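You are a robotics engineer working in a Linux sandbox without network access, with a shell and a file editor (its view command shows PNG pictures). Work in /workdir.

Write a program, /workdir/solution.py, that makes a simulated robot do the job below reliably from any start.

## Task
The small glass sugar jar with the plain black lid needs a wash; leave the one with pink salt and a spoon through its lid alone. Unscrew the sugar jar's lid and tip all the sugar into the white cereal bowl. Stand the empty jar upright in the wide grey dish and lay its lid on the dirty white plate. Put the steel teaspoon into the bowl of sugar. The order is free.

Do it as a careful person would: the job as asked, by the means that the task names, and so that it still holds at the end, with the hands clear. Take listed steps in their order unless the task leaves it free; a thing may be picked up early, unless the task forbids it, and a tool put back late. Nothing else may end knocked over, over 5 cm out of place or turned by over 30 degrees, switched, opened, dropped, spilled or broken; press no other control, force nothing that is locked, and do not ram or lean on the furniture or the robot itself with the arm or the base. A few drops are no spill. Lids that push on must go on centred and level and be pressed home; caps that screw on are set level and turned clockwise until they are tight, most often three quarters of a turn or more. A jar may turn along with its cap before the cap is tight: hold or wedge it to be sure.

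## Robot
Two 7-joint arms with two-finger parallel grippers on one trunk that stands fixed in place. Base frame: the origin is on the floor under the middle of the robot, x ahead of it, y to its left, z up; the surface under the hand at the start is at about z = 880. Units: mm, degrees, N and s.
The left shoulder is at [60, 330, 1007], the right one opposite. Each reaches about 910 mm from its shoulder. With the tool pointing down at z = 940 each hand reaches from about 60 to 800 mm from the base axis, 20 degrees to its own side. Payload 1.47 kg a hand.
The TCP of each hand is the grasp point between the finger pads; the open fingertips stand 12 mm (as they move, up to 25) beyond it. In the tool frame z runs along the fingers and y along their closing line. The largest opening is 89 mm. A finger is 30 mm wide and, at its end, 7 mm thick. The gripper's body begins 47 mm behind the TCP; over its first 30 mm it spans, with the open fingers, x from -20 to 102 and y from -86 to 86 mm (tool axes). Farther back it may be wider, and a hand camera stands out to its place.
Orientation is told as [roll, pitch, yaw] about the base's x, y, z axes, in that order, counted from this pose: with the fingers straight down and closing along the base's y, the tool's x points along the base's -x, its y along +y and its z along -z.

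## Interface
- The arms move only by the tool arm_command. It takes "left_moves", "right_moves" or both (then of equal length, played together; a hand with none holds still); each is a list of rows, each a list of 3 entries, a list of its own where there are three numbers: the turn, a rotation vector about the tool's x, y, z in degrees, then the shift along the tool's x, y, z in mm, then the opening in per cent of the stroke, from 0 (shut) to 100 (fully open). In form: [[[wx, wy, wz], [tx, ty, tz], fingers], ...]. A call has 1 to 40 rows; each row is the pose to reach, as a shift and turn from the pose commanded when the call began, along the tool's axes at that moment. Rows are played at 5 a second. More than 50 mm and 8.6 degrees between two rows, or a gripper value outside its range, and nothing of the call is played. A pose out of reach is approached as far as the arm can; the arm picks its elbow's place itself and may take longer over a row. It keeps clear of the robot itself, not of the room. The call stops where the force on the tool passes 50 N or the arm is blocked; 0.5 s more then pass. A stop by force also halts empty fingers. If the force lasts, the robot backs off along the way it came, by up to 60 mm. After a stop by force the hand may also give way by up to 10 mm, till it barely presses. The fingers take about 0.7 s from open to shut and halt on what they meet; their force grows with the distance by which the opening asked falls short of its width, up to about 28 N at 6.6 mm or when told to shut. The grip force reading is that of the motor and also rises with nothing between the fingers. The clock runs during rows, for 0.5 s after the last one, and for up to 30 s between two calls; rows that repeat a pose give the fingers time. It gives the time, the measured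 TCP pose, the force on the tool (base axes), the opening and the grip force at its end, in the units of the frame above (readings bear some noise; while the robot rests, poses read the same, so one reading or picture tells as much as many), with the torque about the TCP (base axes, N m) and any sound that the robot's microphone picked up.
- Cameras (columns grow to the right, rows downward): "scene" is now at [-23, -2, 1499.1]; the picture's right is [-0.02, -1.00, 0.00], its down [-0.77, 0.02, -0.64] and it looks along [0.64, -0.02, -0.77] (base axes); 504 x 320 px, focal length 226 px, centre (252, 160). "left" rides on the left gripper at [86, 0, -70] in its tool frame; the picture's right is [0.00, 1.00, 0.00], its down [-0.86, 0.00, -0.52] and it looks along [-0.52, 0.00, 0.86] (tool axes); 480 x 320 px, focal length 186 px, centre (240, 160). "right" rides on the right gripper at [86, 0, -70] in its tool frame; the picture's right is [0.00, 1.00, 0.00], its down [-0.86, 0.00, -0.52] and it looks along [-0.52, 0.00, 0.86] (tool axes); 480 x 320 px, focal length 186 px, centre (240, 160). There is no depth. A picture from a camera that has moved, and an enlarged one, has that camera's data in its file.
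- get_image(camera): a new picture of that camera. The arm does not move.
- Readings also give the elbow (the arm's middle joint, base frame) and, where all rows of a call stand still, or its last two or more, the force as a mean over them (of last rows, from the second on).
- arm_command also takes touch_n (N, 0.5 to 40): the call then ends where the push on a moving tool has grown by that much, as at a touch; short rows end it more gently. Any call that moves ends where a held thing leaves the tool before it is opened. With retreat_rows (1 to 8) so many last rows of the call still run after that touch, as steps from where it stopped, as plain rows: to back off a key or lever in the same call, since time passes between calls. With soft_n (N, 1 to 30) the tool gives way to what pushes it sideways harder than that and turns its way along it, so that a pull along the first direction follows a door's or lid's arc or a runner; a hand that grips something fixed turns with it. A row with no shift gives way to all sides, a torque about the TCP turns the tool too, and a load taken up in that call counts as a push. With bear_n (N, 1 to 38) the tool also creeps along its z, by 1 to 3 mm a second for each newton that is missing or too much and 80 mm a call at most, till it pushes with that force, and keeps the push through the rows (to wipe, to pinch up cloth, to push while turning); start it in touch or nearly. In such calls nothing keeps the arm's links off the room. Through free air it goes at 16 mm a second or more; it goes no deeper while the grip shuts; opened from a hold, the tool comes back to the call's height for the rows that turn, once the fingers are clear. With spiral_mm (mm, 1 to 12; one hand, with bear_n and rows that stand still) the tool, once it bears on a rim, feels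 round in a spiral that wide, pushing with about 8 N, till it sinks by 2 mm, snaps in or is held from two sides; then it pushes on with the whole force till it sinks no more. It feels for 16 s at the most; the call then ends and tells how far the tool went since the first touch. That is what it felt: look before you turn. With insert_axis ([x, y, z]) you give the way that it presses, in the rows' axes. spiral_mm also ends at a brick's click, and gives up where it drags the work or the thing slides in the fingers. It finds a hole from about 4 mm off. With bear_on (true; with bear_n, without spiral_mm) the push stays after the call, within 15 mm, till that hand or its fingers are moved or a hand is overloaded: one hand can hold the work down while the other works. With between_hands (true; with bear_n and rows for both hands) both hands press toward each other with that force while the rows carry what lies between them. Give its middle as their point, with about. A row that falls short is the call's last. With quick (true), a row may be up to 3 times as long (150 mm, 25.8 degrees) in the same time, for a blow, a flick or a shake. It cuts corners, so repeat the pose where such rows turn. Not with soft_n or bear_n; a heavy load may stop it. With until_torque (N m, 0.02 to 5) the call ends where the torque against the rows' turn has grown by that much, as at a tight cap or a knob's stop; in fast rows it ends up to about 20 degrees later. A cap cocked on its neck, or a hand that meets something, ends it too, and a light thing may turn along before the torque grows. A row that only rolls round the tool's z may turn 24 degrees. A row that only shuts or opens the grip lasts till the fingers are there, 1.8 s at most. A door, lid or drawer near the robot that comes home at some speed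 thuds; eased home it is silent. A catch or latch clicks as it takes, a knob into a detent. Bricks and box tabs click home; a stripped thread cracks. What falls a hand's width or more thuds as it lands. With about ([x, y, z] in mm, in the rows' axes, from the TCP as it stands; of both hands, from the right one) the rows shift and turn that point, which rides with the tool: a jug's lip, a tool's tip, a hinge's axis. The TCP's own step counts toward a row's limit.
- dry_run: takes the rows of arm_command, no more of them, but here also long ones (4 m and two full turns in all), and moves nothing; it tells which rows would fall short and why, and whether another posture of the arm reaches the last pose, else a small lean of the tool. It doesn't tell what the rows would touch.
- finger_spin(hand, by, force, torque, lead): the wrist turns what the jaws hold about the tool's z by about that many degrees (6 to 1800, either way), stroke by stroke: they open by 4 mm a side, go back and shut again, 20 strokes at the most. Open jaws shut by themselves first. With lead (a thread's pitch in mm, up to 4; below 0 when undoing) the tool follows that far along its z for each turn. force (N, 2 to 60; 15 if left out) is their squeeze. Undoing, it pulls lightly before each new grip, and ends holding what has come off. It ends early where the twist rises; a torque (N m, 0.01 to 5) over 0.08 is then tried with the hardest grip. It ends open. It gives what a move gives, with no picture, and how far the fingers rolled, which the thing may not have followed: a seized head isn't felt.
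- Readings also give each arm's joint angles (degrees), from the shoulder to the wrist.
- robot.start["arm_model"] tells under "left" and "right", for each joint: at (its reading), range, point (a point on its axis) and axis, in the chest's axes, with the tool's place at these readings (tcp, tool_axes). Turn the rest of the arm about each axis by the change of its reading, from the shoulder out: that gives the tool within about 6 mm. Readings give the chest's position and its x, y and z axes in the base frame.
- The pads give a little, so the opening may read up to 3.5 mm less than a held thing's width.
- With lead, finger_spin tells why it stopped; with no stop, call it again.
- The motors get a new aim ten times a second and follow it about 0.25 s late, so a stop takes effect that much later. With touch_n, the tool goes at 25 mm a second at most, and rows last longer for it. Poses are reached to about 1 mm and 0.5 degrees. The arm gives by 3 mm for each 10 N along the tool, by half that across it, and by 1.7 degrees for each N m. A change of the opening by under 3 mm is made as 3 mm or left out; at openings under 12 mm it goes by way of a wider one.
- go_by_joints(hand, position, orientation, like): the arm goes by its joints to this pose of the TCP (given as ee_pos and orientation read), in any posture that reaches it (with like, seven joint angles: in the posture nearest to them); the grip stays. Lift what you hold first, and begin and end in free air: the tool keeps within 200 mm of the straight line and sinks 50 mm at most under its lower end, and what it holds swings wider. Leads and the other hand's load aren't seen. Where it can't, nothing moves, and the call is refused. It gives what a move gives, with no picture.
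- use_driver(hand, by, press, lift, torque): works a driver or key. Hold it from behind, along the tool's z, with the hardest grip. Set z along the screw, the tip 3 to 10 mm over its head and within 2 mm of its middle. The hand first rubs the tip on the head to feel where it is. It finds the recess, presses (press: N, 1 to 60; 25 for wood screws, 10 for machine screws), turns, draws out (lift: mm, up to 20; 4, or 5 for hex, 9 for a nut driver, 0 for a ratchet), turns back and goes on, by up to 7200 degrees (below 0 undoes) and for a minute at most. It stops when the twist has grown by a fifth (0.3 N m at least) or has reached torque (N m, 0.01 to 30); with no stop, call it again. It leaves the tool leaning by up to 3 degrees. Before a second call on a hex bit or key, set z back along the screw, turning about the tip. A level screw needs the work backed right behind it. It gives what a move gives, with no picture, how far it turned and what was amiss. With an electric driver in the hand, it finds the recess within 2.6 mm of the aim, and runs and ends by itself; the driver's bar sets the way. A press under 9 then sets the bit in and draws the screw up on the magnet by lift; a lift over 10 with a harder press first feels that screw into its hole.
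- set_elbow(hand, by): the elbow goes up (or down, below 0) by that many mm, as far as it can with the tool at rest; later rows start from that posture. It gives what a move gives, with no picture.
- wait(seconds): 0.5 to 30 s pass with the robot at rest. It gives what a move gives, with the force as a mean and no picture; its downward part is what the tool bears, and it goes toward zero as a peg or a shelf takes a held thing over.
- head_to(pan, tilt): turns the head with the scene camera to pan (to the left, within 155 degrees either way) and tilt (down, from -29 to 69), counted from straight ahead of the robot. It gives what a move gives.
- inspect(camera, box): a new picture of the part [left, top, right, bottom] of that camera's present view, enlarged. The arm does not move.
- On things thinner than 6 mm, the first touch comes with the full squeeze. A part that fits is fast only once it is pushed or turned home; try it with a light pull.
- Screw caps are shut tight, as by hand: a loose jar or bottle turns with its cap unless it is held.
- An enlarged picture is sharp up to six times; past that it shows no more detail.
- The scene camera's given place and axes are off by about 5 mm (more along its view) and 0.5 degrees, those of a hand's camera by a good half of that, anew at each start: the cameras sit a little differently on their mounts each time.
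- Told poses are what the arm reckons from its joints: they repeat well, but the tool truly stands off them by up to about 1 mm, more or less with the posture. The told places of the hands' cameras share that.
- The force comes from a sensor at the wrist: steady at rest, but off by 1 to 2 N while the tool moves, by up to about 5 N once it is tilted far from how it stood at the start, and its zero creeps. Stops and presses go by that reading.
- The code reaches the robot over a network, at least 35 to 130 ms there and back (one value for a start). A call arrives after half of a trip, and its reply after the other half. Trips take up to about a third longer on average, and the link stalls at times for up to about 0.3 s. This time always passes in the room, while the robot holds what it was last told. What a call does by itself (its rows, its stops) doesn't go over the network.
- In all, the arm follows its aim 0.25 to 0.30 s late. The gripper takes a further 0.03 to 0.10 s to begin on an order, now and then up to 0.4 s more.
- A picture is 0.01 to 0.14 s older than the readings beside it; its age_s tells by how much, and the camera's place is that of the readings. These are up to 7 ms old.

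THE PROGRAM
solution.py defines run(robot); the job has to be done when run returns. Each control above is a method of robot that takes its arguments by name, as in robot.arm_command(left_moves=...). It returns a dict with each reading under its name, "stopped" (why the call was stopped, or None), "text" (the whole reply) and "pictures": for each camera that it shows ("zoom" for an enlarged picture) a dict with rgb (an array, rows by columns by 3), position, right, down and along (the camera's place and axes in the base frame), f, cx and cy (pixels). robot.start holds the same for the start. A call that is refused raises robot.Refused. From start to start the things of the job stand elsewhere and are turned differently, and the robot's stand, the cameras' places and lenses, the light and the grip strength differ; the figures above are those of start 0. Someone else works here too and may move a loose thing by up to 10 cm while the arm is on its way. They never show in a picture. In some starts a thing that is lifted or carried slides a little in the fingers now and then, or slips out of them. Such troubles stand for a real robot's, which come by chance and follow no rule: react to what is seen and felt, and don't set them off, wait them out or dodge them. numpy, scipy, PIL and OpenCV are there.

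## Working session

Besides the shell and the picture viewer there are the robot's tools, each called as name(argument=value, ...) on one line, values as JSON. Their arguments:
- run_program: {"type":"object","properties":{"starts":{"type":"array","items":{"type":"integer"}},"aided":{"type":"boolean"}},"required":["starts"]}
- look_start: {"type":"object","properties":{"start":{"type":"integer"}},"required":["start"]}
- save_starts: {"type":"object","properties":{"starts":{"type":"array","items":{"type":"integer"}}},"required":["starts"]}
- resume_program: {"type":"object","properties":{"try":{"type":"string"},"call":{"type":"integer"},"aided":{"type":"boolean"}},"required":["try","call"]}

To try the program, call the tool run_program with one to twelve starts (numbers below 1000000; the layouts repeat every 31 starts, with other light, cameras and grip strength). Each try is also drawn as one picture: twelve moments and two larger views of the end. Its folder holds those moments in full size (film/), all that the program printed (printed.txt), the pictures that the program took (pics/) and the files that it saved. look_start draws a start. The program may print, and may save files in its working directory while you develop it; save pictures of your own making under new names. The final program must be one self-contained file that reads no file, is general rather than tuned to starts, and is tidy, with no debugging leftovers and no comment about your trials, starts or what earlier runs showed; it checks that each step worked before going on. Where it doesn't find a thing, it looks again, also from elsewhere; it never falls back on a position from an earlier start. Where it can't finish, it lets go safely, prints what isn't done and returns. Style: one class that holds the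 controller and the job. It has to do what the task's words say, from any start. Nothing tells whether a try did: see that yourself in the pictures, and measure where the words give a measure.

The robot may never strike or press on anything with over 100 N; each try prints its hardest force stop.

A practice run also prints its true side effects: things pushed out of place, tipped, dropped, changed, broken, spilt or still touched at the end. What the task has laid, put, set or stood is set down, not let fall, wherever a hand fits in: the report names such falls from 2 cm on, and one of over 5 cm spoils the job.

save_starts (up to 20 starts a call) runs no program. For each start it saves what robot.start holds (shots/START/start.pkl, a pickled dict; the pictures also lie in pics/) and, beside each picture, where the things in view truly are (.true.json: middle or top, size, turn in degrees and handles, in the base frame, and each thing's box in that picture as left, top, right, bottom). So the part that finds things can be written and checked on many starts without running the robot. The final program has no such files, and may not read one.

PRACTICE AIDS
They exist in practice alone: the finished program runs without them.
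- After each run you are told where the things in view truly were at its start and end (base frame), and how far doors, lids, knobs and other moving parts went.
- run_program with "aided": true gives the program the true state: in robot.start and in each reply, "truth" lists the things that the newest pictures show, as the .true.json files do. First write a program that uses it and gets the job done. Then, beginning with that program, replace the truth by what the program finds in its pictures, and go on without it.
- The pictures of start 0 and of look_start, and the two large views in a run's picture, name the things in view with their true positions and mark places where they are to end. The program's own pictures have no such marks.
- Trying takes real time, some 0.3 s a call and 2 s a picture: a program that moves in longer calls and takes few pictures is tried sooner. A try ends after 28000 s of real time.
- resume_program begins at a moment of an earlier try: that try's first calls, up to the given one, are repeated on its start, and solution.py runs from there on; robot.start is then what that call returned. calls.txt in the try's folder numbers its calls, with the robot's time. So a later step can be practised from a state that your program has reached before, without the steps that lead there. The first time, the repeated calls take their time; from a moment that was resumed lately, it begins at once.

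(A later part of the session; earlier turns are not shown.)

```bash
cd /workdir && grep -i -E "refus" runs/01[67]_*/calls.txt | cut -c1-330 | head; sed -n 1,3p runs/017_start55/calls.txt | cut -c1-300; awk '$1>=60 && $1<=70' runs/017_start55/calls.txt | cut -c1-220|head -12;  grep -n "" runs/017_start43/log.txt | sed -n 140,172p | cut -c1-190
```

```text
1 2.0 s go_by_joints
2 3.5 s go_by_joints
3 4.9 s go_by_joints
60 83.9 s go_by_joints
61 85.6 s go_by_joints
62 87.4 s go_by_joints
63 88.5 s go_by_joints
64 90.1 s go_by_joints
65 91.2 s go_by_joints
66 92.3 s go_by_joints
67 94.8 s go_by_joints
68 96.5 s go_by_joints
69 98.2 s go_by_joints
70 100.0 s go_by_joints
140:      use jar/r:1 [-32.1, 59.0] [15, -11, 49, 148, -68, 74, 138]
141:    163.5 close_in right [353.8, -111.5, 1030.0] F [-0.3, 0.4, -0.6] T [-0.05, -0.08, 0.0] w 88.8 0.0 
142:      find 17 jar hold_jar/close_in [388.7, -134.0, 880.0]  score 0.64 shown 1.00 off 1.3 0.0s
143:        true jar err [-4.3, 1.0] 0 score 0.64 shown 1.00 17 hold_jar/close_in
144:    164.8 close_in right [369.9, -120.9, 993.6] F [-0.3, 0.4, -0.2] T [-0.02, -0.02, 0.0] w 88.8 0.1 
145:      find 18 jar hold_jar/close_in [389.7, -133.4, 880.0]  score 0.60 shown 1.00 off 1.6 0.0s
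146:        true jar err [-3.3, 1.6] 0 score 0.60 shown 1.00 18 hold_jar/close_in
147:    166.2 close_in right [384.7, -130.7, 957.0] F [-0.1, 0.5, -0.8] T [-0.07, -0.08, -0.02] w 88.8 0.1 
148:      find 19 jar hold_jar/close_in [392.3, -133.0, 880.0]  score 0.56 shown 1.00 off 4.2 0.0s
149:        true jar err [-0.7, 2.0] 0 score 0.56 shown 1.00 19 hold_jar/close_in
150:    167.1 hold_jar right [384.5, -131.1, 957.3] F [-0.1, 0.3, -0.4] T [-0.03, -0.04, -0.02] w 88.8 0.0 
151:    168.3 grip right [384.5, -131.1, 957.3] F [-0.2, 0.3, -0.4] T [-0.04, -0.05, -0.01] w 64.3 27.9 
152:        inhand jar [-20.9, -0.2, 17.1] 0 64.3
153:    169.3 lift_jar right [384.5, -131.0, 979.1] F [-0.1, 0.3, -2.0] T [-0.02, -0.04, -0.01] w 64.3 28.1 
154:      plan plan_pour right cost 4.0 [-3.1, -0.5, -0.0, 11.7, 16.1, 47.3, 12.4] [6, -8, 37, 133, -101, 39, 76] 1.6s
155:        inhand jar [-21.0, -0.6, 16.8] 0 64.3
156:    173.6 approach right [512.5, 15.9, 1053.2] F [-0.6, 0.5, -1.8] T [-0.01, -0.06, -0.03] w 64.3 27.6 
157:      find 20 bowl pour/approach [510.1, 32.8, 880.0]  score 0.68 shown 0.74 off 18.5 0.1s
158:        true bowl err [-9.9, 16.8] 0 score 0.68 shown 0.74 20 pour/approach
159:      use bowl/r:4 [-3.1, -0.5, -0.0, 11.7, 16.1, 47.3, 12.4] [6, -8, 37, 133, -101, 39, 76]
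160:        inhand jar [-20.6, -0.1, 16.5] 84 64.3
161:    177.6 pour right [532.3, -38.3, 1038.4] F [-0.4, 0.5, -2.0] T [0.04, -0.04, -0.05] w 64.3 27.9 
162:      find 21 bowl pour [514.7, 19.3, 880.0]  score 1.08 shown 1.49 off 4.2 0.1s
163:        true bowl err [-5.3, 3.3] 0 score 1.08 shown 1.49 21 pour
164:        inhand jar [-22.3, 1.0, 16.9] 162 64.3
165:    185.1 pour right [530.2, 15.4, 1074.8] F [-0.2, 0.2, -2.2] T [0.03, -0.09, -0.02] w 64.3 28.3 
166:        inhand jar [-21.9, 1.3, 16.6] 162 64.3
167:    187.3 shake right [530.5, 16.1, 1075.2] F [-0.5, 0.1, -1.9] T [0.03, -0.04, 0.0] w 64.3 27.6 
168:        inhand jar [-20.4, -1.0, 16.8] 0 64.3
169:    194.2 pour right [512.3, 15.6, 1052.6] F [-0.5, 0.2, -2.1] T [0.0, -0.11, 0.0] w 64.3 27.7 
170:      plan plan_side right cost 4.2 [-61.8, 56.2, 0.0, -8.3] [-36, -18, 60, 149, -71, 61, 135] 1.3s
171:      plan plan_side right cost 2.7 [-62.8, 26.3, 0.0, 29.5] [-14, -11, 40, 148, -75, 70, 137] 1.3s
172:      route right 1 [14]
```

```bash
cd /workdir && wc -l src/*.py && cat src/a_head.py src/b_model.py
```

```text
  153 src/a_head.py
  173 src/b_model.py
  108 src/c_move.py
  260 src/d_see.py
  457 src/e_job.py
 1151 total
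"""Empty the sugar jar into the cereal bowl, then put jar, lid and teaspoon in their places.

One hand holds the jar from the side while the other unscrews the lid from above. Every move is
first rehearsed on a model of the arms. Lengths are in mm and angles in degrees.
"""
from collections import Counter
from contextlib import suppress
from functools import partial
from types import SimpleNamespace

import cv2
import numpy as np
from scipy import ndimage
from scipy.spatial.transform import Rotation

HANDS = ("left", "right")
CAMERAS = ("scene", *HANDS)
OTHER = {"left": "right", "right": "left"}
SIDE = {"left": 1, "right": -1}
UP = np.array([0.0, 0.0, 1.0])
TOOL_DOWN = np.diag([-1.0, 1.0, -1.0])
COUNTER = 880.0
STROKE = 89.0

# Round things: radius of the floor, radius and height of the rim, height of the floor.
SHAPES = {
    "bowl": (40, 75, 68, 9),
    "dish": (50, 115, 45, 6),
    "plate": (60, 100, 20, 6),
    "jar": (0, 34, 111, 111),
    "lid": (0, 34, 20, 20),
}
# How round things look: the radius and height of their outlines, then by how much they are darker and
# cooler than what is around them (too little, enough, not yet too much, too much).
LOOKS = {
    "bowl": ([(74, 68)], (-1.2, -0.8, 0.15, 0.5), (-0.02, 0.05, 0.3, 0.45)),
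    "dish": ([(114, 46)], (-0.1, 0.15, 1.1, 1.6), (-0.02, 0.05, 0.3, 0.45)),
    "plate": ([(99, 20)], (-1.0, -0.7, 0.05, 0.3), (-0.02, 0.05, 0.3, 0.45)),
    "jar": ([(31.5, 108)], (0.4, 1.2, 8, 9), None),
    "lid": ([(31.5, 17)], (0.4, 1.2, 8, 9), None),
    "open jar": ([(33, 84), (33, 6)], None, None),
}
HEADINGS = np.arange(0.0, 360, 6)
CELL = 2.5
FOUND, SURE, MOVED = 0.42, 0.5, 15.0
CLUTTER_HEIGHT = 260.0
JAR_WIDTH, JAR_HEIGHT, LID_TOP = 66.0, 105.0, 111.0
LID_GRIP = 19.0
THREAD_PITCH = 3.0
SPOON_GRIP, SPOON_OPENING = 12.0, 30.0

# Side grips on the jar (pitch of the hand, height over the foot). The low one leaves room for the
# other hand on the lid; the high one keeps the hand over the rims of bowl and dish.
LOW_GRIP, HIGH_GRIP = (10.0, 56.0), (18.0, 76.0)
CARRY_GRIPS = (HIGH_GRIP, (40.0, 76.0))
JAR_DEPTH = 4.0
LIFT = 22.0

# The robot as balls (x, y, z, radius). Those of a finger count y from its pad.
FINGER_BALLS = np.array([(9, 4, 12, 7), (-9, 4, 12, 7), (0, 9, -12, 15), (0, 22, -42, 16), (0, 30, -62, 15)], float)
HAND_BALLS = np.array([(3, 27, -72, 27), (3, -27, -72, 27), (0, 14, -110, 39), (0, -14, -110, 39), (0, 0, -150, 45),
                       (-44, 0, -97, 18), (-44, 0, -113, 18), (93, 0, -85, 23), (62, 0, -108, 17),
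                       (0, 0, -195, 41), (0, 0, -240, 42), (0, 0, -270, 42)], float)
# Those of the forearm have their share of its length from the wrist, and their shift along the wrist's hinge.
FOREARM_BALLS = np.array([(0, -15, 50), (0, 62, 50), (0.2, 62, 46), (0.4, 25, 58), (0.6, 0, 52), (0.8, 0, 54), (1, 0, 58)])
ARM_RADII = np.r_[FOREARM_BALLS[:, 2], 70, 62, 62, 62]
TRUNK_BALLS = np.array([(-70, 0, z, 85) for z in range(950, 1451, 100)] + [(-40, 0, 1500, 100)], float)
JOINT_LOW = np.array([-155, -45, -155, 38, -155, -77, -155], float)
JOINT_HIGH = np.array([155, 100, 155, 160, 155, 138, 155], float)
GOOD, BEARABLE = 12.0, 45.0
ROUNDS, POURS = 14, 3


def turn(vector):
    """Rotation matrices of rotation vectors."""
    return Rotation.from_rotvec(vector, degrees=True).as_matrix()


def turn_between(start, end):
    """Rotation vectors, in base axes, that take one orientation to the other."""
    step = end @ np.swapaxes(start, -1, -2)
    sine = (step[..., [2, 0, 1], [1, 2, 0]] - step[..., [1, 2, 0], [2, 0, 1]]) / 2
    size = np.linalg.norm(sine, axis=-1, keepdims=True) + 1e-12
    cosine = (np.trace(step, axis1=-2, axis2=-1)[..., None] - 1) / 2
    return sine / size * np.degrees(np.arctan2(size, cosine))


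def along(length, direction=UP):
    """Vectors of the given lengths in a direction."""
    return np.asarray(length, float)[..., None] * direction


def level(heading):
    """Horizontal unit vectors."""
    angle = np.radians(heading)
    return np.stack([np.cos(angle), np.sin(angle), np.zeros_like(angle)], -1)


def bearing(vector):
    """Heading of vectors, seen from above."""
    return np.degrees(np.arctan2(vector[..., 1], vector[..., 0]))


def facing(heading, pitch, roll=0.0):
    """Tool orientation with the fingers along a heading, pitched down, and the camera on top."""
    return (turn(along(heading)) @ turn(along(pitch - 90, np.array([0, 1, 0]))) @ TOOL_DOWN
            @ turn(along(180 + roll)))


def apart(one, other):
    """Horizontal distance."""
    return np.linalg.norm((one - other)[..., :2], axis=-1)


def square(span, cell=CELL):
    """A level grid of offsets that reaches so far to each side."""
    steps = np.arange(-(span // cell), span // cell + 1) * cell
    return np.dstack(np.meshgrid(steps, steps, 0.0, indexing="ij"))


def between(start, end, step, angle):
    """Poses that lead straight from one pose to another in steps no larger than given."""
    shift, spin = end[0] - start[0], turn_between(start[1], end[1])
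    count = int(np.ceil(max(np.linalg.norm(shift, axis=-1).max() / step,
                            np.linalg.norm(spin, axis=-1).max() / angle, 1)))
    return [(start[0] + shift * k / count, turn(spin * k / count) @ start[1]) for k in range(1, count + 1)]


def cheapest(options):
    return min(options, key=lambda option: option.cost)


class Job:
    """Controls both arms and does the job. A step that goes wrong raises RuntimeError."""

    def __init__(self, robot):
        self.robot = robot
        self.state = dict(robot.start)
        self.random = np.random.default_rng(0)
        self.arms = {hand: self.arm_model(hand) for hand in HANDS}
        self.aim = {hand: self.pose(hand) for hand in HANDS}
        self.opening = {hand: STROKE for hand in HANDS}
        self.held = {hand: None for hand in HANDS}
        self.ahead = robot.start["head pan, tilt"][0]
        self.middle = along(COUNTER) + 540 * level(self.ahead)
        self.at = {}
        self.refused = []
        self.spoon_heading = 0.0
        self.clutter = self.gaps = self.spots = self.came_from = None
        self.opened = self.poured = self.dipped = False
        self.pours = 0
        self.first_views = [self.view(picture, camera) for camera, picture in robot.start["pictures"].items()]

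    # ------------------------------------------------------------------ model of the arms

    def arm_model(self, hand):
        model = self.state["arm_model"][hand]
        axes, chest = np.array(self.state["chest axes"]).T, np.array(self.state["chest position"])
        spin = np.array(model["axis"]) @ axes.T
        spin /= np.linalg.norm(spin, axis=1, keepdims=True)
        return SimpleNamespace(zero=np.array(model["at"]), range=np.array(model["range"]), axes=spin,
                               points=np.array(model["point"]) @ axes.T + chest,
                               cross=np.array([np.cross(np.eye(3), axis) for axis in spin]),
                               tcp=axes @ model["tcp"] + chest, tool=axes @ np.array(model["tool_axes"]).T)

    def forward(self, hand, joints):
        """TCP, tool axes, joint points and joint axes for each row of joint angles."""
        arm = self.arms[hand]
        angles = np.radians(np.atleast_2d(joints) - arm.zero)[..., None, None]
        spin, shift = np.tile(np.eye(3), (len(angles), 1, 1)), 0.0
        points, axes = np.empty((2, len(angles), 7, 3))
        for j, cross in enumerate(arm.cross):
            points[:, j], axes[:, j] = spin @ arm.points[j] + shift, spin @ arm.axes[j]
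            spin = spin @ (np.eye(3) + np.sin(angles[:, j]) * cross + (1 - np.cos(angles[:, j])) * (cross @ cross))
            shift = points[:, j] - spin @ arm.points[j]
        return spin @ arm.tcp + shift, spin @ arm.tool, points, axes

    def inverse(self, hand, joints, pose, steps):
        """Go toward a pose with the least joint motion, as the arm does in its rows."""
        limits = self.arms[hand].range
        for _ in range(steps):
            tcp, tool, points, axes = self.forward(hand, joints)
            error = np.c_[pose[0] - tcp, 250 * np.radians(turn_between(tool, pose[1]))]
            jacobian = np.concatenate([np.cross(axes, tcp[:, None] - points), 250 * axes], 2)
            normal = jacobian.transpose(0, 2, 1) @ jacobian + 150 * np.eye(6)
            change = np.degrees(jacobian @ np.linalg.solve(normal, error[..., None]))[..., 0]
            change /= np.maximum(1, np.abs(change).max(1, keepdims=True) / 25)
            joints = np.clip(joints + change, limits[:, 0] + 3, limits[:, 1] - 3)
        return joints

    def balls(self, hand, joints, opening, load=None):
        """Centres and radii of the balls that stand for arm, hand, fingers and load, in that order."""
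        tcp, tool, points, axes = self.forward(hand, joints)
        finger = FINGER_BALLS + (0, opening / 2, 0, 0)
        local = np.vstack([HAND_BALLS, finger, finger * (1, -1, 1, 1)] + ([load.balls] if load else []))
        shoulder, upper, elbow, wrist = (points[:, j] for j in (0, 2, 3, 5))
        forearm = axes[:, 4] * np.sum(axes[:, 4] * (wrist - elbow), 1, keepdims=True)
        arm = [wrist - share * forearm + SIDE[hand] * aside * axes[:, 5] for share, aside, _ in FOREARM_BALLS] + [elbow]
        arm += [shoulder + share * (upper - shoulder) for share in (0.9, 0.6, 0.3)]
        centres = np.concatenate([np.stack(arm, 1), tcp[:, None] + local[:, :3] @ tool.transpose(0, 2, 1)], 1)
        return centres, np.r_[ARM_RADII, local[:, 3]]

    def crowding(self, hand, joints, opening, load=None, touch=(), partner=None, margin=10):
        """Cost of postures: for joints near their limits and for coming near things or the robot.

        touch names what the fingers are meant to come near. partner is the posture that the other
        arm will have, if not its present one.
        """
        centres, radii = self.balls(hand, joints, opening, load)
        index = np.arange(len(radii))
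        in_arm, in_fingers = index < len(ARM_RADII), index >= len(ARM_RADII) + len(HAND_BALLS)
        margin = np.maximum(margin, 18 * in_arm)
        height = centres[..., 2] - COUNTER

        def squeeze(gap, name=None):
            depth = np.maximum(0, 1 - (gap - radii) / margin)
            return 20 * np.sum(depth ** 2 * ~(in_fingers & (name in touch)), 1)

        cost = np.sum((np.maximum(0, np.maximum(JOINT_LOW - joints, joints - JOINT_HIGH)) / 3) ** 2, -1)
        cost = cost + squeeze(height, "counter")
        for name, place in self.at.items():
            if name in SHAPES and not (load and name == load.name):
                floor, rim, top, bottom = SHAPES[name]
                out, over = apart(centres, place), centres[..., 2] - place[2]
                share = np.clip((out - floor) / (rim - floor), 0, 1)
                wall = (over - bottom - (top - bottom) * share) * np.cos(np.arctan2(top - bottom, rim - floor))
                edge = np.hypot(out - rim, np.maximum(0, over - top))
                cost += squeeze(np.where((out < rim) & (over < top + rim - out), np.minimum(wall, edge), edge), name)
        cost += np.minimum(0.3 * squeeze(self.room(centres)), 0.5 * BEARABLE)

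        other = OTHER[hand]
        others, sizes = self.balls(other, self.joints(other) if partner is None else partner, STROKE)
        bases = [(*self.arms[side].points[0] - along(drop), 72) for side in HANDS for drop in (0, 100)]
        body = np.vstack([np.c_[others[0], sizes], TRUNK_BALLS, bases])
        gaps = np.sqrt(np.maximum(0, np.sum(centres ** 2, -1)[..., None] - 2 * centres @ body[:, :3].T
                                  + np.sum(body[:, :3] ** 2, -1))) - body[:, 3]
        gaps[:, len(ARM_RADII) - 3:len(ARM_RADII), -len(bases):] = np.inf
        gaps[:, ~in_arm, len(ARM_RADII):len(sizes)] += 25
        return cost + squeeze(gaps.min(2) - 25)

    def plan(self, hand, script, ranges, touch=(), opening=STROKE, near=None, load=None, partner=None):
        """Search for the values of a script, and the posture, with which the arm best follows it.

        script(*values) gives key poses and a cost of its own. The arm comes from the posture near.
        With a load, the way there is planned too: low over the counter, so that little can happen
        if the load slips. The plan has a cost, the values, the posture at each key pose, and the
        functions way() and poses(), which give the poses for things as they then stand.
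        """
        near = self.joints(hand) if near is None else near
        origin = [part[0] for part in self.forward(hand, near)[:2]]

        def course(*values):
            if load is None:
                poses, cost = script(*values)
                return [], poses, cost
            poses, cost = script(*values[:-2])
            return self.way(origin, poses[0], *values[-2:]), poses, cost + (values[-2] / 50) ** 2 + (values[-1] / 100) ** 2

        low, high = np.array(ranges + ([(0, 140), (-160, 160)] if load else []), float).T
        count, best = 900, None
        values = self.random.uniform(low, high, (count, len(low)))
        if load:
            joints = near + self.random.normal(size=(count, 7)) * self.random.uniform(0, 50, (count, 1))
        else:
            joints = self.random.uniform((-60, -40, -110, 50, -130, -70, -130), (60, 80, 110, 140, 130, 110, 130), (count, 7))
            joints[:, 0] -= SIDE[hand] * self.toward(hand, script(*values.T)[0][0][0])
            joints[:60] = near
        for spread in (0.5, 0.25, 0.1, 0):
            way, poses, cost = course(*values.T)
            path = way + poses
            joints = self.inverse(hand, joints, path[0], 16 if best is None else 6)
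            cost = cost + np.sum(((joints - near) / (40 if load else 100)) ** 2, 1) + np.sum((joints[:, ::2] / 150) ** 2, 1)
            cost += GOOD * np.exp(-(joints[:, 1] / 4) ** 2)  # With the upper arm upright, the posture is ambiguous.
            keys, worst = [], 0.0
            for index, (last, key) in enumerate(zip(path[:1] + path, path)):
                for pose in between(last, key, 60, 22):
                    before, joints = joints, self.inverse(hand, joints, pose, 2)
                    tcp, tool = self.forward(hand, joints)[:2]
                    miss = np.linalg.norm(np.c_[tcp - pose[0], 4 * turn_between(tool, pose[1])], axis=1)
                    jerk = np.maximum(0, np.abs(joints - before).max(1) - 28)
                    crowd = self.crowding(hand, joints, opening, load, touch if index > len(way) else (), partner)
                    worst = np.maximum(worst, crowd + np.maximum(0, miss - 2) ** 2 + (jerk / 3) ** 2)
                keys.append(joints)
            cost += worst
            for other_hand, posture in self.refused:
                cost += 2 * BEARABLE * (other_hand == hand) * (np.abs(keys - posture).max(2).min(0) < 12)
            order = np.argsort(cost)[:20]
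            if best is None or cost[order[0]] < best.cost:
                best = SimpleNamespace(hand=hand, cost=cost[order[0]], values=values[order[0]], first=keys[0][order[0]],
                                       keys=[key[order[0]] for key in keys[len(way):]])
            parents = np.repeat(order, 10)
            joints = keys[0][parents] + spread * 60 * self.random.normal(size=(len(parents), 7))
            values = values[parents] + spread * (high - low) / 4 * self.random.normal(size=(len(parents), len(low)))
            values = np.clip(values, low, high)
        best.way, best.poses = (lambda: course(*best.values)[0]), (lambda: course(*best.values)[1])
        return best

    @staticmethod
    def way(start, end, rise, bend):
        """Poses on the way from start to end, risen over the start and bent aside by so many mm."""
        begin = start[0] + along(rise)
        finish = end[0] + along(np.maximum(0, begin[..., 2] - end[0][..., 2]))
        middle = (begin + finish) / 2 + along(bend * np.minimum(1, apart(begin, finish) / 200), level(bearing(finish - begin) + 90))
        halfway = turn(turn_between(start[1], end[1]) / 2) @ start[1]
        return [tuple(start), (begin, start[1]), (middle, halfway), (finish, end[1])]

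    def route(self, hand, goal):
        """Postures that lead to the goal through free air."""
        start, shares = self.joints(hand), np.linspace(0, 1, 7)[1:, None]

        def cost(vias):
            ends = np.concatenate([np.tile(start, (len(vias), 1, 1)), vias, np.tile(goal, (len(vias), 1, 1))], 1)
            legs = np.diff(ends, axis=1)
            joints = (ends[:, :-1, None] + shares * legs[:, :, None]).reshape(-1, 7)
            each = self.crowding(hand, joints, self.opening[hand], margin=30)
            return each.reshape(len(vias), -1).mean(1) + np.sum(legs ** 2, (1, 2)) / 4000

        vias = start + np.array([[1 / 3], [2 / 3]]) * (goal - start)
        if self.held[hand] or cost(vias[None])[0] < 0.5 + np.sum((goal - start) ** 2) / 12000:
            return [goal]
        for spread in (35, 30, 25, 20, 15, 12, 10, 8, 6, 4):
            trials = vias + spread * (self.random.normal(size=(120, 1, 7)) + 0.6 * self.random.normal(size=(120, 2, 7)))
            trials = np.concatenate([vias[None], np.clip(trials, JOINT_LOW, JOINT_HIGH)])
            vias = trials[np.argmin(cost(trials))]
        return [*vias, goal]
```

```bash
cd /workdir && cat src/c_move.py && cat dev/build.py
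```

```text
    # ------------------------------------------------------------------ moving

    def note(self, reply):
        self.state.update(reply)
        return reply

    def pose(self, hand):
        tool = Rotation.from_euler("xyz", self.state[f"{hand}_orientation"], degrees=True).as_matrix() @ TOOL_DOWN
        return np.array(self.state[f"{hand}_ee_pos"]), tool

    def joints(self, hand):
        return np.array(self.state[f"{hand}_joint angles"])

    def force(self, hand):
        return np.array(self.state[f"{hand}_ft_force"])

    def travel(self, hand, goal):
        """Go to a posture by the joints, in short steps so that the arm keeps to the planned way."""
        for _ in range(4):
            if np.abs(goal - self.joints(hand)).max() < 4:
                return
            if all(self.swing(hand, via) for via in self.route(hand, goal)):
                return
        raise RuntimeError(f"the {hand} arm found no way")

    def swing(self, hand, goal):
        start = self.joints(hand)
        count = int(np.abs(goal - start).max() // (15 if self.held[hand] else 45)) + 1
        for joints in np.linspace(start, goal, count + 1)[1:]:
            tcp, tool = (part[0] for part in self.forward(hand, joints)[:2])
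            angles = Rotation.from_matrix(tool @ TOOL_DOWN).as_euler("xyz", degrees=True)
            try:
                reply = self.note(self.robot.go_by_joints(hand=hand, position=tcp.tolist(), orientation=angles.tolist(),
                                                          like=joints.tolist()))
            except self.robot.Refused:
                return False
            self.settle(hand, (tcp, tool), reply)
            if reply["stopped"]:
                raise RuntimeError(f"the {hand} arm was stopped: {reply['stopped']}")
            if np.abs(joints - self.joints(hand)).max() > 12:
                return False
        return True

    def settle(self, hand, target, reply):
        """Keep track of the commanded pose, from which rows count, and of what the hand holds."""
        tcp, tool = self.pose(hand)
        short = np.linalg.norm(tcp - target[0]) > 8 or np.linalg.norm(turn_between(tool, target[1])) > 4
        self.aim[hand] = (tcp, tool) if reply["stopped"] or short else target
        held = self.held[hand]
        if held and self.state[f"{hand}_width"] < held.width / 2:
            self.held[hand], self.at[held.name] = None, np.r_[tcp[:2], COUNTER]
            raise RuntimeError(f"the {held.name} slipped out of the {hand} hand")
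        return short

    def rows(self, hand, poses):
        (origin, axes), last, rows = self.aim[hand], 0.0, []
        for tcp, tool in poses:
            spin = turn_between(axes, tool) @ axes
            last = spin if np.linalg.norm(spin - last) < 180 else spin * (1 - 360 / np.linalg.norm(spin))
            rows.append([last.tolist(), ((tcp - origin) @ axes).tolist(), 100 * self.opening[hand] / STROKE])
        return {f"{hand}_moves": rows}

    def in_reach(self, hand, poses):
        """Ask the robot whether it could follow these poses."""
        path = [pose for last, key in zip([self.aim[hand]] + poses, poses) for pose in between(last, key, 150, 45)]
        return not any("fall short" in key for key in self.robot.dry_run(**self.rows(hand, path[:40])))

    def move(self, hand, *poses, step=20, angle=7, touch=None):
        """Go straight from pose to pose. With touch (N) the move may end early: says if it did."""
        path = [pose for last, key in zip((self.aim[hand],) + poses, poses) for pose in between(last, key, step, angle)]
        options = {"touch_n": touch} if touch else {}
        for first in range(0, len(path), 40):
            part = path[first:first + 40]
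            reply = self.note(self.robot.arm_command(**self.rows(hand, part), **options))
            short = self.settle(hand, part[-1], reply)
            if reply["stopped"] and touch:
                return True
            if reply["stopped"] or short:
                self.refused.append((hand, self.joints(hand)))
                raise RuntimeError(f"the {hand} hand fell short: {reply['stopped'] or 'out of reach'}")
        return False

    def shift(self, hand, offset, **options):
        return self.move(hand, (self.aim[hand][0] + offset, self.aim[hand][1]), **options)

    def fingers(self, hand, opening):
        """Drive the fingers to an opening and give the width at which they halt."""
        self.opening[hand] = opening
        self.settle(hand, self.aim[hand], self.note(self.robot.arm_command(**self.rows(hand, [self.aim[hand]]))))
        return self.state[f"{hand}_width"]

    def grip(self, hand, name, least, most):
        width = self.fingers(hand, 0.0)
        if not least < width < most:
            raise RuntimeError(f"the {hand} hand missed the {name}")
        return width

    def release(self, hand, opening=STROKE):
        self.held[hand] = None
        self.fingers(hand, opening)

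    def park(self, hand):
        """Take a hand high up and out of the way on its own side, with its camera turned to the work."""
        self.travel(hand, np.array([-68 - 0.6 * SIDE[hand] * self.ahead, -15, 0, 92, 66, 128, -95]))

    def overhead_posture(self, hand, aside):
        """The hand high over the work and looking down, so many degrees toward its own side."""
        return np.array([-SIDE[hand] * self.toward(hand, self.middle) - aside, -35, 0, 108, 0, 57, 0])
import sys
src=''.join(open(f'/workdir/src/{n}.py').read() for n in('a_head','b_model','c_move','d_see','e_job'))
for x in sys.argv[1:]: src+='\n\n'+open(f'/workdir/dev/{x}.py').read()
open('/workdir/solution.py','w').write(src)
```

```bash
cd /workdir && cat src/d_see.py
```

```text
    # ------------------------------------------------------------------ seeing

    def view(self, picture, camera):
        """A picture as layers: lightness, warmth, bare counter and nearness of the robot's own parts."""
        position, axes = np.array(picture["position"]), np.array([picture[key] for key in ("right", "down", "along")])
        red, green, blue = np.log(picture["rgb"].astype(np.float32) + 8).transpose(2, 0, 1)
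        rows, columns = np.mgrid[2:red.shape[0]:4, 2:red.shape[1]:4]
        rays = np.dstack([columns - picture["cx"], rows - picture["cy"], np.full(rows.shape, picture["f"])]) @ axes
        rays /= np.linalg.norm(rays, axis=2, keepdims=True)
        nearness = np.zeros(rows.shape, np.float32)
        for hand in HANDS:
            centres, radii = self.balls(hand, self.joints(hand), self.state[f"{hand}_width"], self.held[hand])
            for offset, radius in zip(centres[0] - position, radii + (-1 if hand == camera else 10)):
                distance = np.linalg.norm(offset)
                if distance > radius + 5:
                    hidden = rays @ offset > np.sqrt(distance ** 2 - radius ** 2)
                    nearness = np.maximum(nearness, hidden / np.float32(distance))
        nearness = cv2.resize(nearness, red.shape[::-1], interpolation=cv2.INTER_NEAREST)
        colours = np.dstack([(red + green + blue) / 3, (red + green) / 2 - blue, red - green])
        view = SimpleNamespace(position=position, axes=axes, f=picture["f"], middle=(picture["cx"], picture["cy"]))
        view.layers = np.dstack([colours[..., :2], self.bare_counter(view, colours, nearness == 0), 1 - nearness])
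        return view

    def snap(self, camera, zoom=False):
        """A new view from a camera; with zoom, enlarged on the middle of the counter and the things found so far."""
        view = self.view(self.robot.get_image(camera=camera)["pictures"][camera], camera)
        if zoom:
            areas = [self.middle + square(300, 300)] + [place + along(40) + square(130, 130) for place in self.at.values()]
            corners = np.clip(self.project(view, np.reshape(areas, (-1, 3))), 0, view.layers.shape[1::-1])
            if np.ptp(corners, axis=0).min() > 40:
                box = [int(edge) for edge in (*corners.min(0), *corners.max(0))]
                view = self.view(self.robot.inspect(camera=camera, box=box)["pictures"]["zoom"], camera)
        return view

    @staticmethod
    def project(view, points):
        """Column and row at which points show in a view."""
        local = (points - view.position) @ view.axes.T
        return (view.f * local[..., :2] / np.maximum(local[..., 2:], 1) + view.middle - 0.5).astype(np.float32)

    def sample(self, view, layers, points):
        return cv2.remap(layers.astype(np.float32), self.project(view, points), None, cv2.INTER_LINEAR)

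    def flatten(self, view, points):
        """The layers of a view at a level grid of points, and the size of its pixels there in cells."""
        distance = np.linalg.norm(points - view.position, axis=-1)
        size = distance / view.f / CELL
        layers = cv2.GaussianBlur(view.layers[..., :3], (0, 0), np.clip(0.4 / size.min(), 0.3, 2))
        free = self.sample(view, view.layers[..., 3], points) > 1 - 1 / distance
        return *self.sample(view, layers, points).transpose(2, 0, 1), ndimage.minimum_filter(free, 5), np.maximum(size, 1)

    def bare_counter(self, view, colours, free):
        """The pixels that show bare counter: large, smooth patches of its colour."""
        smooth = (ndimage.gaussian_gradient_magnitude(colours[..., 0], 1) < 0.028) & free
        colours = cv2.GaussianBlur(colours, (0, 0), 1.5)
        samples = self.sample(view, np.dstack([colours, smooth]), self.middle + square(300, 10)).reshape(-1, 4)
        samples = samples[samples[:, 3] > 0.99, :3]
        if len(samples) < 20:
            return np.zeros_like(smooth)
        usual = np.median(samples[samples[:, 1] >= np.percentile(samples[:, 1], 40)], 0)
        alike = np.all(np.abs(colours - usual + (0.3, -0.01, 0)) < (0.7, 0.075, 0.04), 2)
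        labels = ndimage.label(ndimage.binary_opening(smooth & alike))[0]
        areas = np.bincount(labels.ravel())[1:]
        large = np.isin(labels, 1 + np.flatnonzero(areas > 0.15 * areas.max(initial=0)))
        return ndimage.binary_dilation(large, iterations=2)

    def map_clutter(self, views):
        """Carve away the space through which bare counter is seen; what stays on the counter is clutter."""
        grid, heights = self.middle + square(800, 10), np.arange(0.0, CLUTTER_HEIGHT, 10)
        votes = np.array([sum(self.sample(view, view.layers[..., 2], grid + along(height)) > 0.5 for view in views)
                          for height in heights])
        sure = cv2.findNonZero(np.uint8(ndimage.binary_opening(votes[0] > 1, iterations=2)))
        if sure is None:
            raise RuntimeError("the counter was not found")
        counter = cv2.fillConvexPoly(np.zeros(grid.shape[:2], np.uint8), cv2.convexHull(sure), 1)
        taken = (votes[0] == 0) & (np.maximum.accumulate(counter) > 0)
        for name, place in self.at.items():
            taken &= apart(grid, place) > SHAPES[name][1] + 25
        steady = 50 * (ndimage.maximum_filter(ndimage.distance_transform_edt(taken), 5) - 0.9)
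        self.clutter = np.minimum.accumulate(votes == 0) & taken & (heights[:, None, None] < steady)
        self.spots = grid[(ndimage.distance_transform_edt(counter) > 7) & ~taken]
        self.clear_away()

    def clear_away(self):
        """Take the spoon, once found, out of the clutter, and measure the room that is left."""
        if "spoon" in self.at:
            offsets = (self.middle + square(800, 10) - self.at["spoon"]) @ turn(along(self.spoon_heading))
            self.clutter &= np.any(np.abs(offsets[..., :2]) > (80, 30), 2)
        self.gaps = 10 * ndimage.distance_transform_edt(np.pad(~self.clutter, ((0, 25), (0, 0), (0, 0)), constant_values=True))

    def room(self, points):
        """Distance from points to the clutter; till that is mapped, it may stand anywhere."""
        if self.clutter is None:
            return points[..., 2] - COUNTER - CLUTTER_HEIGHT
        cells = (points - self.middle + (800, 800, 0)) / 10
        return ndimage.map_coordinates(self.gaps, np.moveaxis(cells, -1, 0)[[2, 0, 1]], order=1, mode="nearest")

    @staticmethod
    def gather(image, pattern):
        """Weighted mean of an image under a pattern, for every place of the pattern."""
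        pattern = (pattern / np.abs(pattern).sum()).astype(np.float32)
        return cv2.filter2D(image.astype(np.float32), -1, pattern, borderType=cv2.BORDER_CONSTANT)

    def match_round(self, name, view, points, expected):
        """How well a round thing would fit a view at each point, and how much of it would show.

        Where it is expected, its outline counts even if the light gives it another tone.
        """
        outlines, darker, cooler = LOOKS[name]
        fit = 1.0
        for radius, height in outlines[::-1]:
            light, warm, _, free, size = self.flatten(view, points + along(height))
            offsets = square(radius + 25) @ (1, 1j, 0)
            out = np.abs(offsets) - radius
            ring = np.exp(-(out / 1.5) ** 2 / 2)
            across = ring * np.exp(2j * np.angle(offsets))
            slopes = [size * (ndimage.gaussian_filter(layer, blur, (1, 0)) + 1j * ndimage.gaussian_filter(layer, blur, (0, 1)))
                      for layer, blur in ((light, 0.7), (2 * warm, 1.2))]
            edges = free * np.sum(np.square(slopes), 0) / (np.sum(np.abs(slopes) ** 2, 0) + 0.012 ** 2)
            agreement = (self.gather(edges.real, across.real) + self.gather(edges.imag, across.imag)) * 2 / np.pi
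            fit = fit * np.maximum(0.02, agreement) ** (1 / len(outlines))
        for layer, band in ((light, darker), (warm, cooler)):
            if band and free.any():
                layer = free * (layer - np.median(layer[free]))
                outside, inside = (self.gather(layer, zone) / (self.gather(free, zone) + 0.01)
                                   for zone in ((out > 5) & (out < 22), (out < -4) & (out > -35)))
                fit *= np.maximum(0.7 * expected, np.interp(outside - inside, band, (0, 1, 1, 0)))
        return fit[None], self.gather(free, ring)

    def match_spoon(self, view, points):
        """The same for the spoon, for each heading: its head and handle must stand out from a quiet ground."""
        light, warm, bare, free, _ = self.flatten(view, points + along(8))

        def stand_out(layer, unit):
            usual = np.median(layer[free]) if free.any() else 0
            coded = np.clip(128 + free * (layer - usual) * 8 / unit, 0, 255).astype(np.uint8)
            return (coded.astype(float) - cv2.medianBlur(coded, 25)) / 8

        odd = stand_out(light, 0.1) ** 2 + np.minimum(0, stand_out(cv2.GaussianBlur(warm, (0, 0), 1), 0.04)) ** 2
        odd = free * odd / (1 + odd)
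        solid, restless = ndimage.grey_closing(odd, 3), odd + 0.15 * ~free
        fits = []
        for heading in HEADINGS:
            x, y, _ = (square(100) @ turn(along(heading))).transpose(2, 0, 1)
            head = np.hypot((x - 47) / 1.5, y)
            handle = np.hypot(np.maximum(0, np.abs(x + 27) - 42), y)
            around = (head > 20) & (handle > 8)
            parts = [self.gather(solid, inner) - 1.5 * self.gather(restless, around & outer)
                     for inner, outer in ((head < 14, head < 30), (np.exp(-(handle / 3) ** 2), handle < 20))]
            fits.append(np.sqrt(np.prod(np.maximum(0, parts), 0)))
        disc = np.linalg.norm(square(60), axis=2) < 60
        seen = self.gather(free, disc)
        return 1.3 * np.array(fits) * np.minimum(seen, 2.5 * self.gather(bare, disc)), seen

    def find(self, name, views, centre, span):
        """The best fit for a thing within span of a place; where it is known to have been, less will do.

        The views may disagree as far as they are in doubt.
        """
        kind = "open jar" if name == "jar" and self.opened else name
        points = centre + square(span + 25 + (SHAPES[name][1] if name in SHAPES else 70))
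        headings = level(HEADINGS if name == "spoon" else np.zeros(1))

        def around(place, distance, direction):
            return (apart(points, place) < distance) & (headings @ direction > 0.95)[:, None, None]

        expected = around(self.at.get(name, centre), MOVED * (name in self.at), level(self.spoon_heading * (name == "spoon")))
        total, shown, fits = 0.0, 0.0, []
        for view in views:
            fit, seen = self.match_spoon(view, points) if name == "spoon" else self.match_round(kind, view, points, expected[0])
            doubt = 2 + np.linalg.norm(view.position - centre) / 100
            slack = 2 * int(doubt / CELL) + 1
            total = total + ndimage.maximum_filter(fit, (3, slack, slack), mode=("wrap", "constant", "constant"))
            shown = shown + seen
            fits.append((fit, doubt))
        score = total / (shown + 0.5) * (np.abs(points - centre).max(2) <= span) * (1 + 0.6 * expected)
        turned, *cell = np.unravel_index(score.argmax(), score.shape)
        best = points[tuple(cell)]
        results, weights = [], []
        for fit, doubt in fits:
            fit = fit * around(best, 1.5 * doubt + 3, headings[turned]) + 1e-6 * around(best, 1, headings[turned])
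            peak = np.maximum(0, fit - 0.85 * fit.max())
            peak /= peak.sum()
            results.append(np.r_[np.tensordot(peak.sum(0), points, 2), peak.sum((1, 2)) @ headings, doubt])
            weights.append(fit.max() ** 3 / doubt ** 2)
        place, direction, (doubt,) = np.split(np.average(results, 0, weights), (3, 6))
        return SimpleNamespace(score=score.max(), place=place, heading=bearing(direction), doubt=doubt,
                               shown=shown[len(shown) // 2, len(shown) // 2], map=score.max(0), points=points)

    def handle_in_bowl(self, view, heading):
        """How clearly a view shows a thin line that rises from the bowl's floor over its rim at about this heading."""
        _, radius, height, depth = SHAPES["bowl"]
        heading, sway = np.mgrid[heading - 16:heading + 16:0.5, -20:21:4.0].reshape(2, -1, 1)
        floor = self.at["bowl"] + along(depth + 6) + along(sway, level(heading + 90))
        rim = self.at["bowl"] + along(height + 4) + radius * level(heading)
        lines = floor + np.linspace(0.5, 1.2, 24)[:, None] * (rim - floor)
        middle, *sides = (self.sample(view, view.layers, lines + side * level(heading + 90)) for side in (0, 8, -8))
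        steps = np.array(sides)[..., 0] - middle[..., 0]
        contrast = np.abs(steps).min(0) * (steps.prod(0) > 0)
        free = np.all(np.array([middle, *sides])[..., 3] == 1, 0)
        return np.max(np.sum(np.minimum(1, contrast / 0.12) * free, 1) / (np.sum(free, 1) + 3))

    def grains_in_jar(self, hand):
        """The share of the held jar's floor that is speckled."""
        view, (tcp, tool), offsets = self.snap(hand), self.pose(hand), square(24)
        floor = tcp + tool @ self.held[hand].foot + along(8) + offsets
        speckles = self.sample(view, cv2.cornerMinEigenVal(view.layers[..., 0].astype(np.float32), 5), floor)
        return np.mean(speckles[np.linalg.norm(offsets, axis=2) < 24] > 0.003)

    def believe(self, name, found):
        self.at[name] = found.place
        if name == "spoon":
            self.spoon_heading = found.heading

    def has_moved(self, name, cameras=CAMERAS, refine=False):
        """Look at a thing again, and say whether it has been moved. With refine, a near view improves its place."""
        found = self.find(name, [self.snap(camera) for camera in cameras], self.at[name], 125)
        if found.score < FOUND:
            if found.shown > 0.8:
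                raise RuntimeError(f"the {name} is no longer where it was")
            return False
        moved = apart(found.place, self.at[name]) > MOVED + found.doubt
        if moved or refine and found.doubt < 7:
            self.believe(name, found)
        return moved

    def survey(self):
        """Find the things that the next steps need, looking from more places while any is missing."""
        free = [hand for hand in HANDS if not self.held[hand]]
        for hand in free:
            self.park(hand)
        self.note(self.robot.head_to(pan=self.ahead, tilt=48))
        names = ["bowl", "dish", "plate", "jar"] + ["lid"] * self.opened + ["spoon"] * (self.poured and not self.dipped)
        missing = [name for name in names if name not in [held.name for held in self.held.values() if held]]
        views = [self.snap("scene", zoom=True)] + [self.snap(hand) for hand in HANDS]
        for aside in (None, 20, -10, 45):
            for hand in free if aside else ():
                self.travel(hand, self.overhead_posture(hand, aside))
                views.append(self.snap(hand))
                self.park(hand)
            if aside or self.clutter is not None:
                missing = [name for name in missing if not self.locate(name, views)]
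            if not missing:
                break
        else:
            raise RuntimeError(f"the {missing[0]} was not found")
        if self.clutter is None:
            self.map_clutter(views + self.first_views + [self.snap("scene")])
        self.clear_away()

    def locate(self, name, views):
        """Search for a thing near where it last was, then anywhere."""
        areas = [(self.at[name], 125, FOUND)] if name in self.at else []
        for centre, span, enough in areas + [(self.middle, 420 if name == "spoon" else 620, SURE)]:
            found = self.find(name, views, centre, span)
            if found.score > enough:
                self.believe(name, found)
                return True
        return False
```

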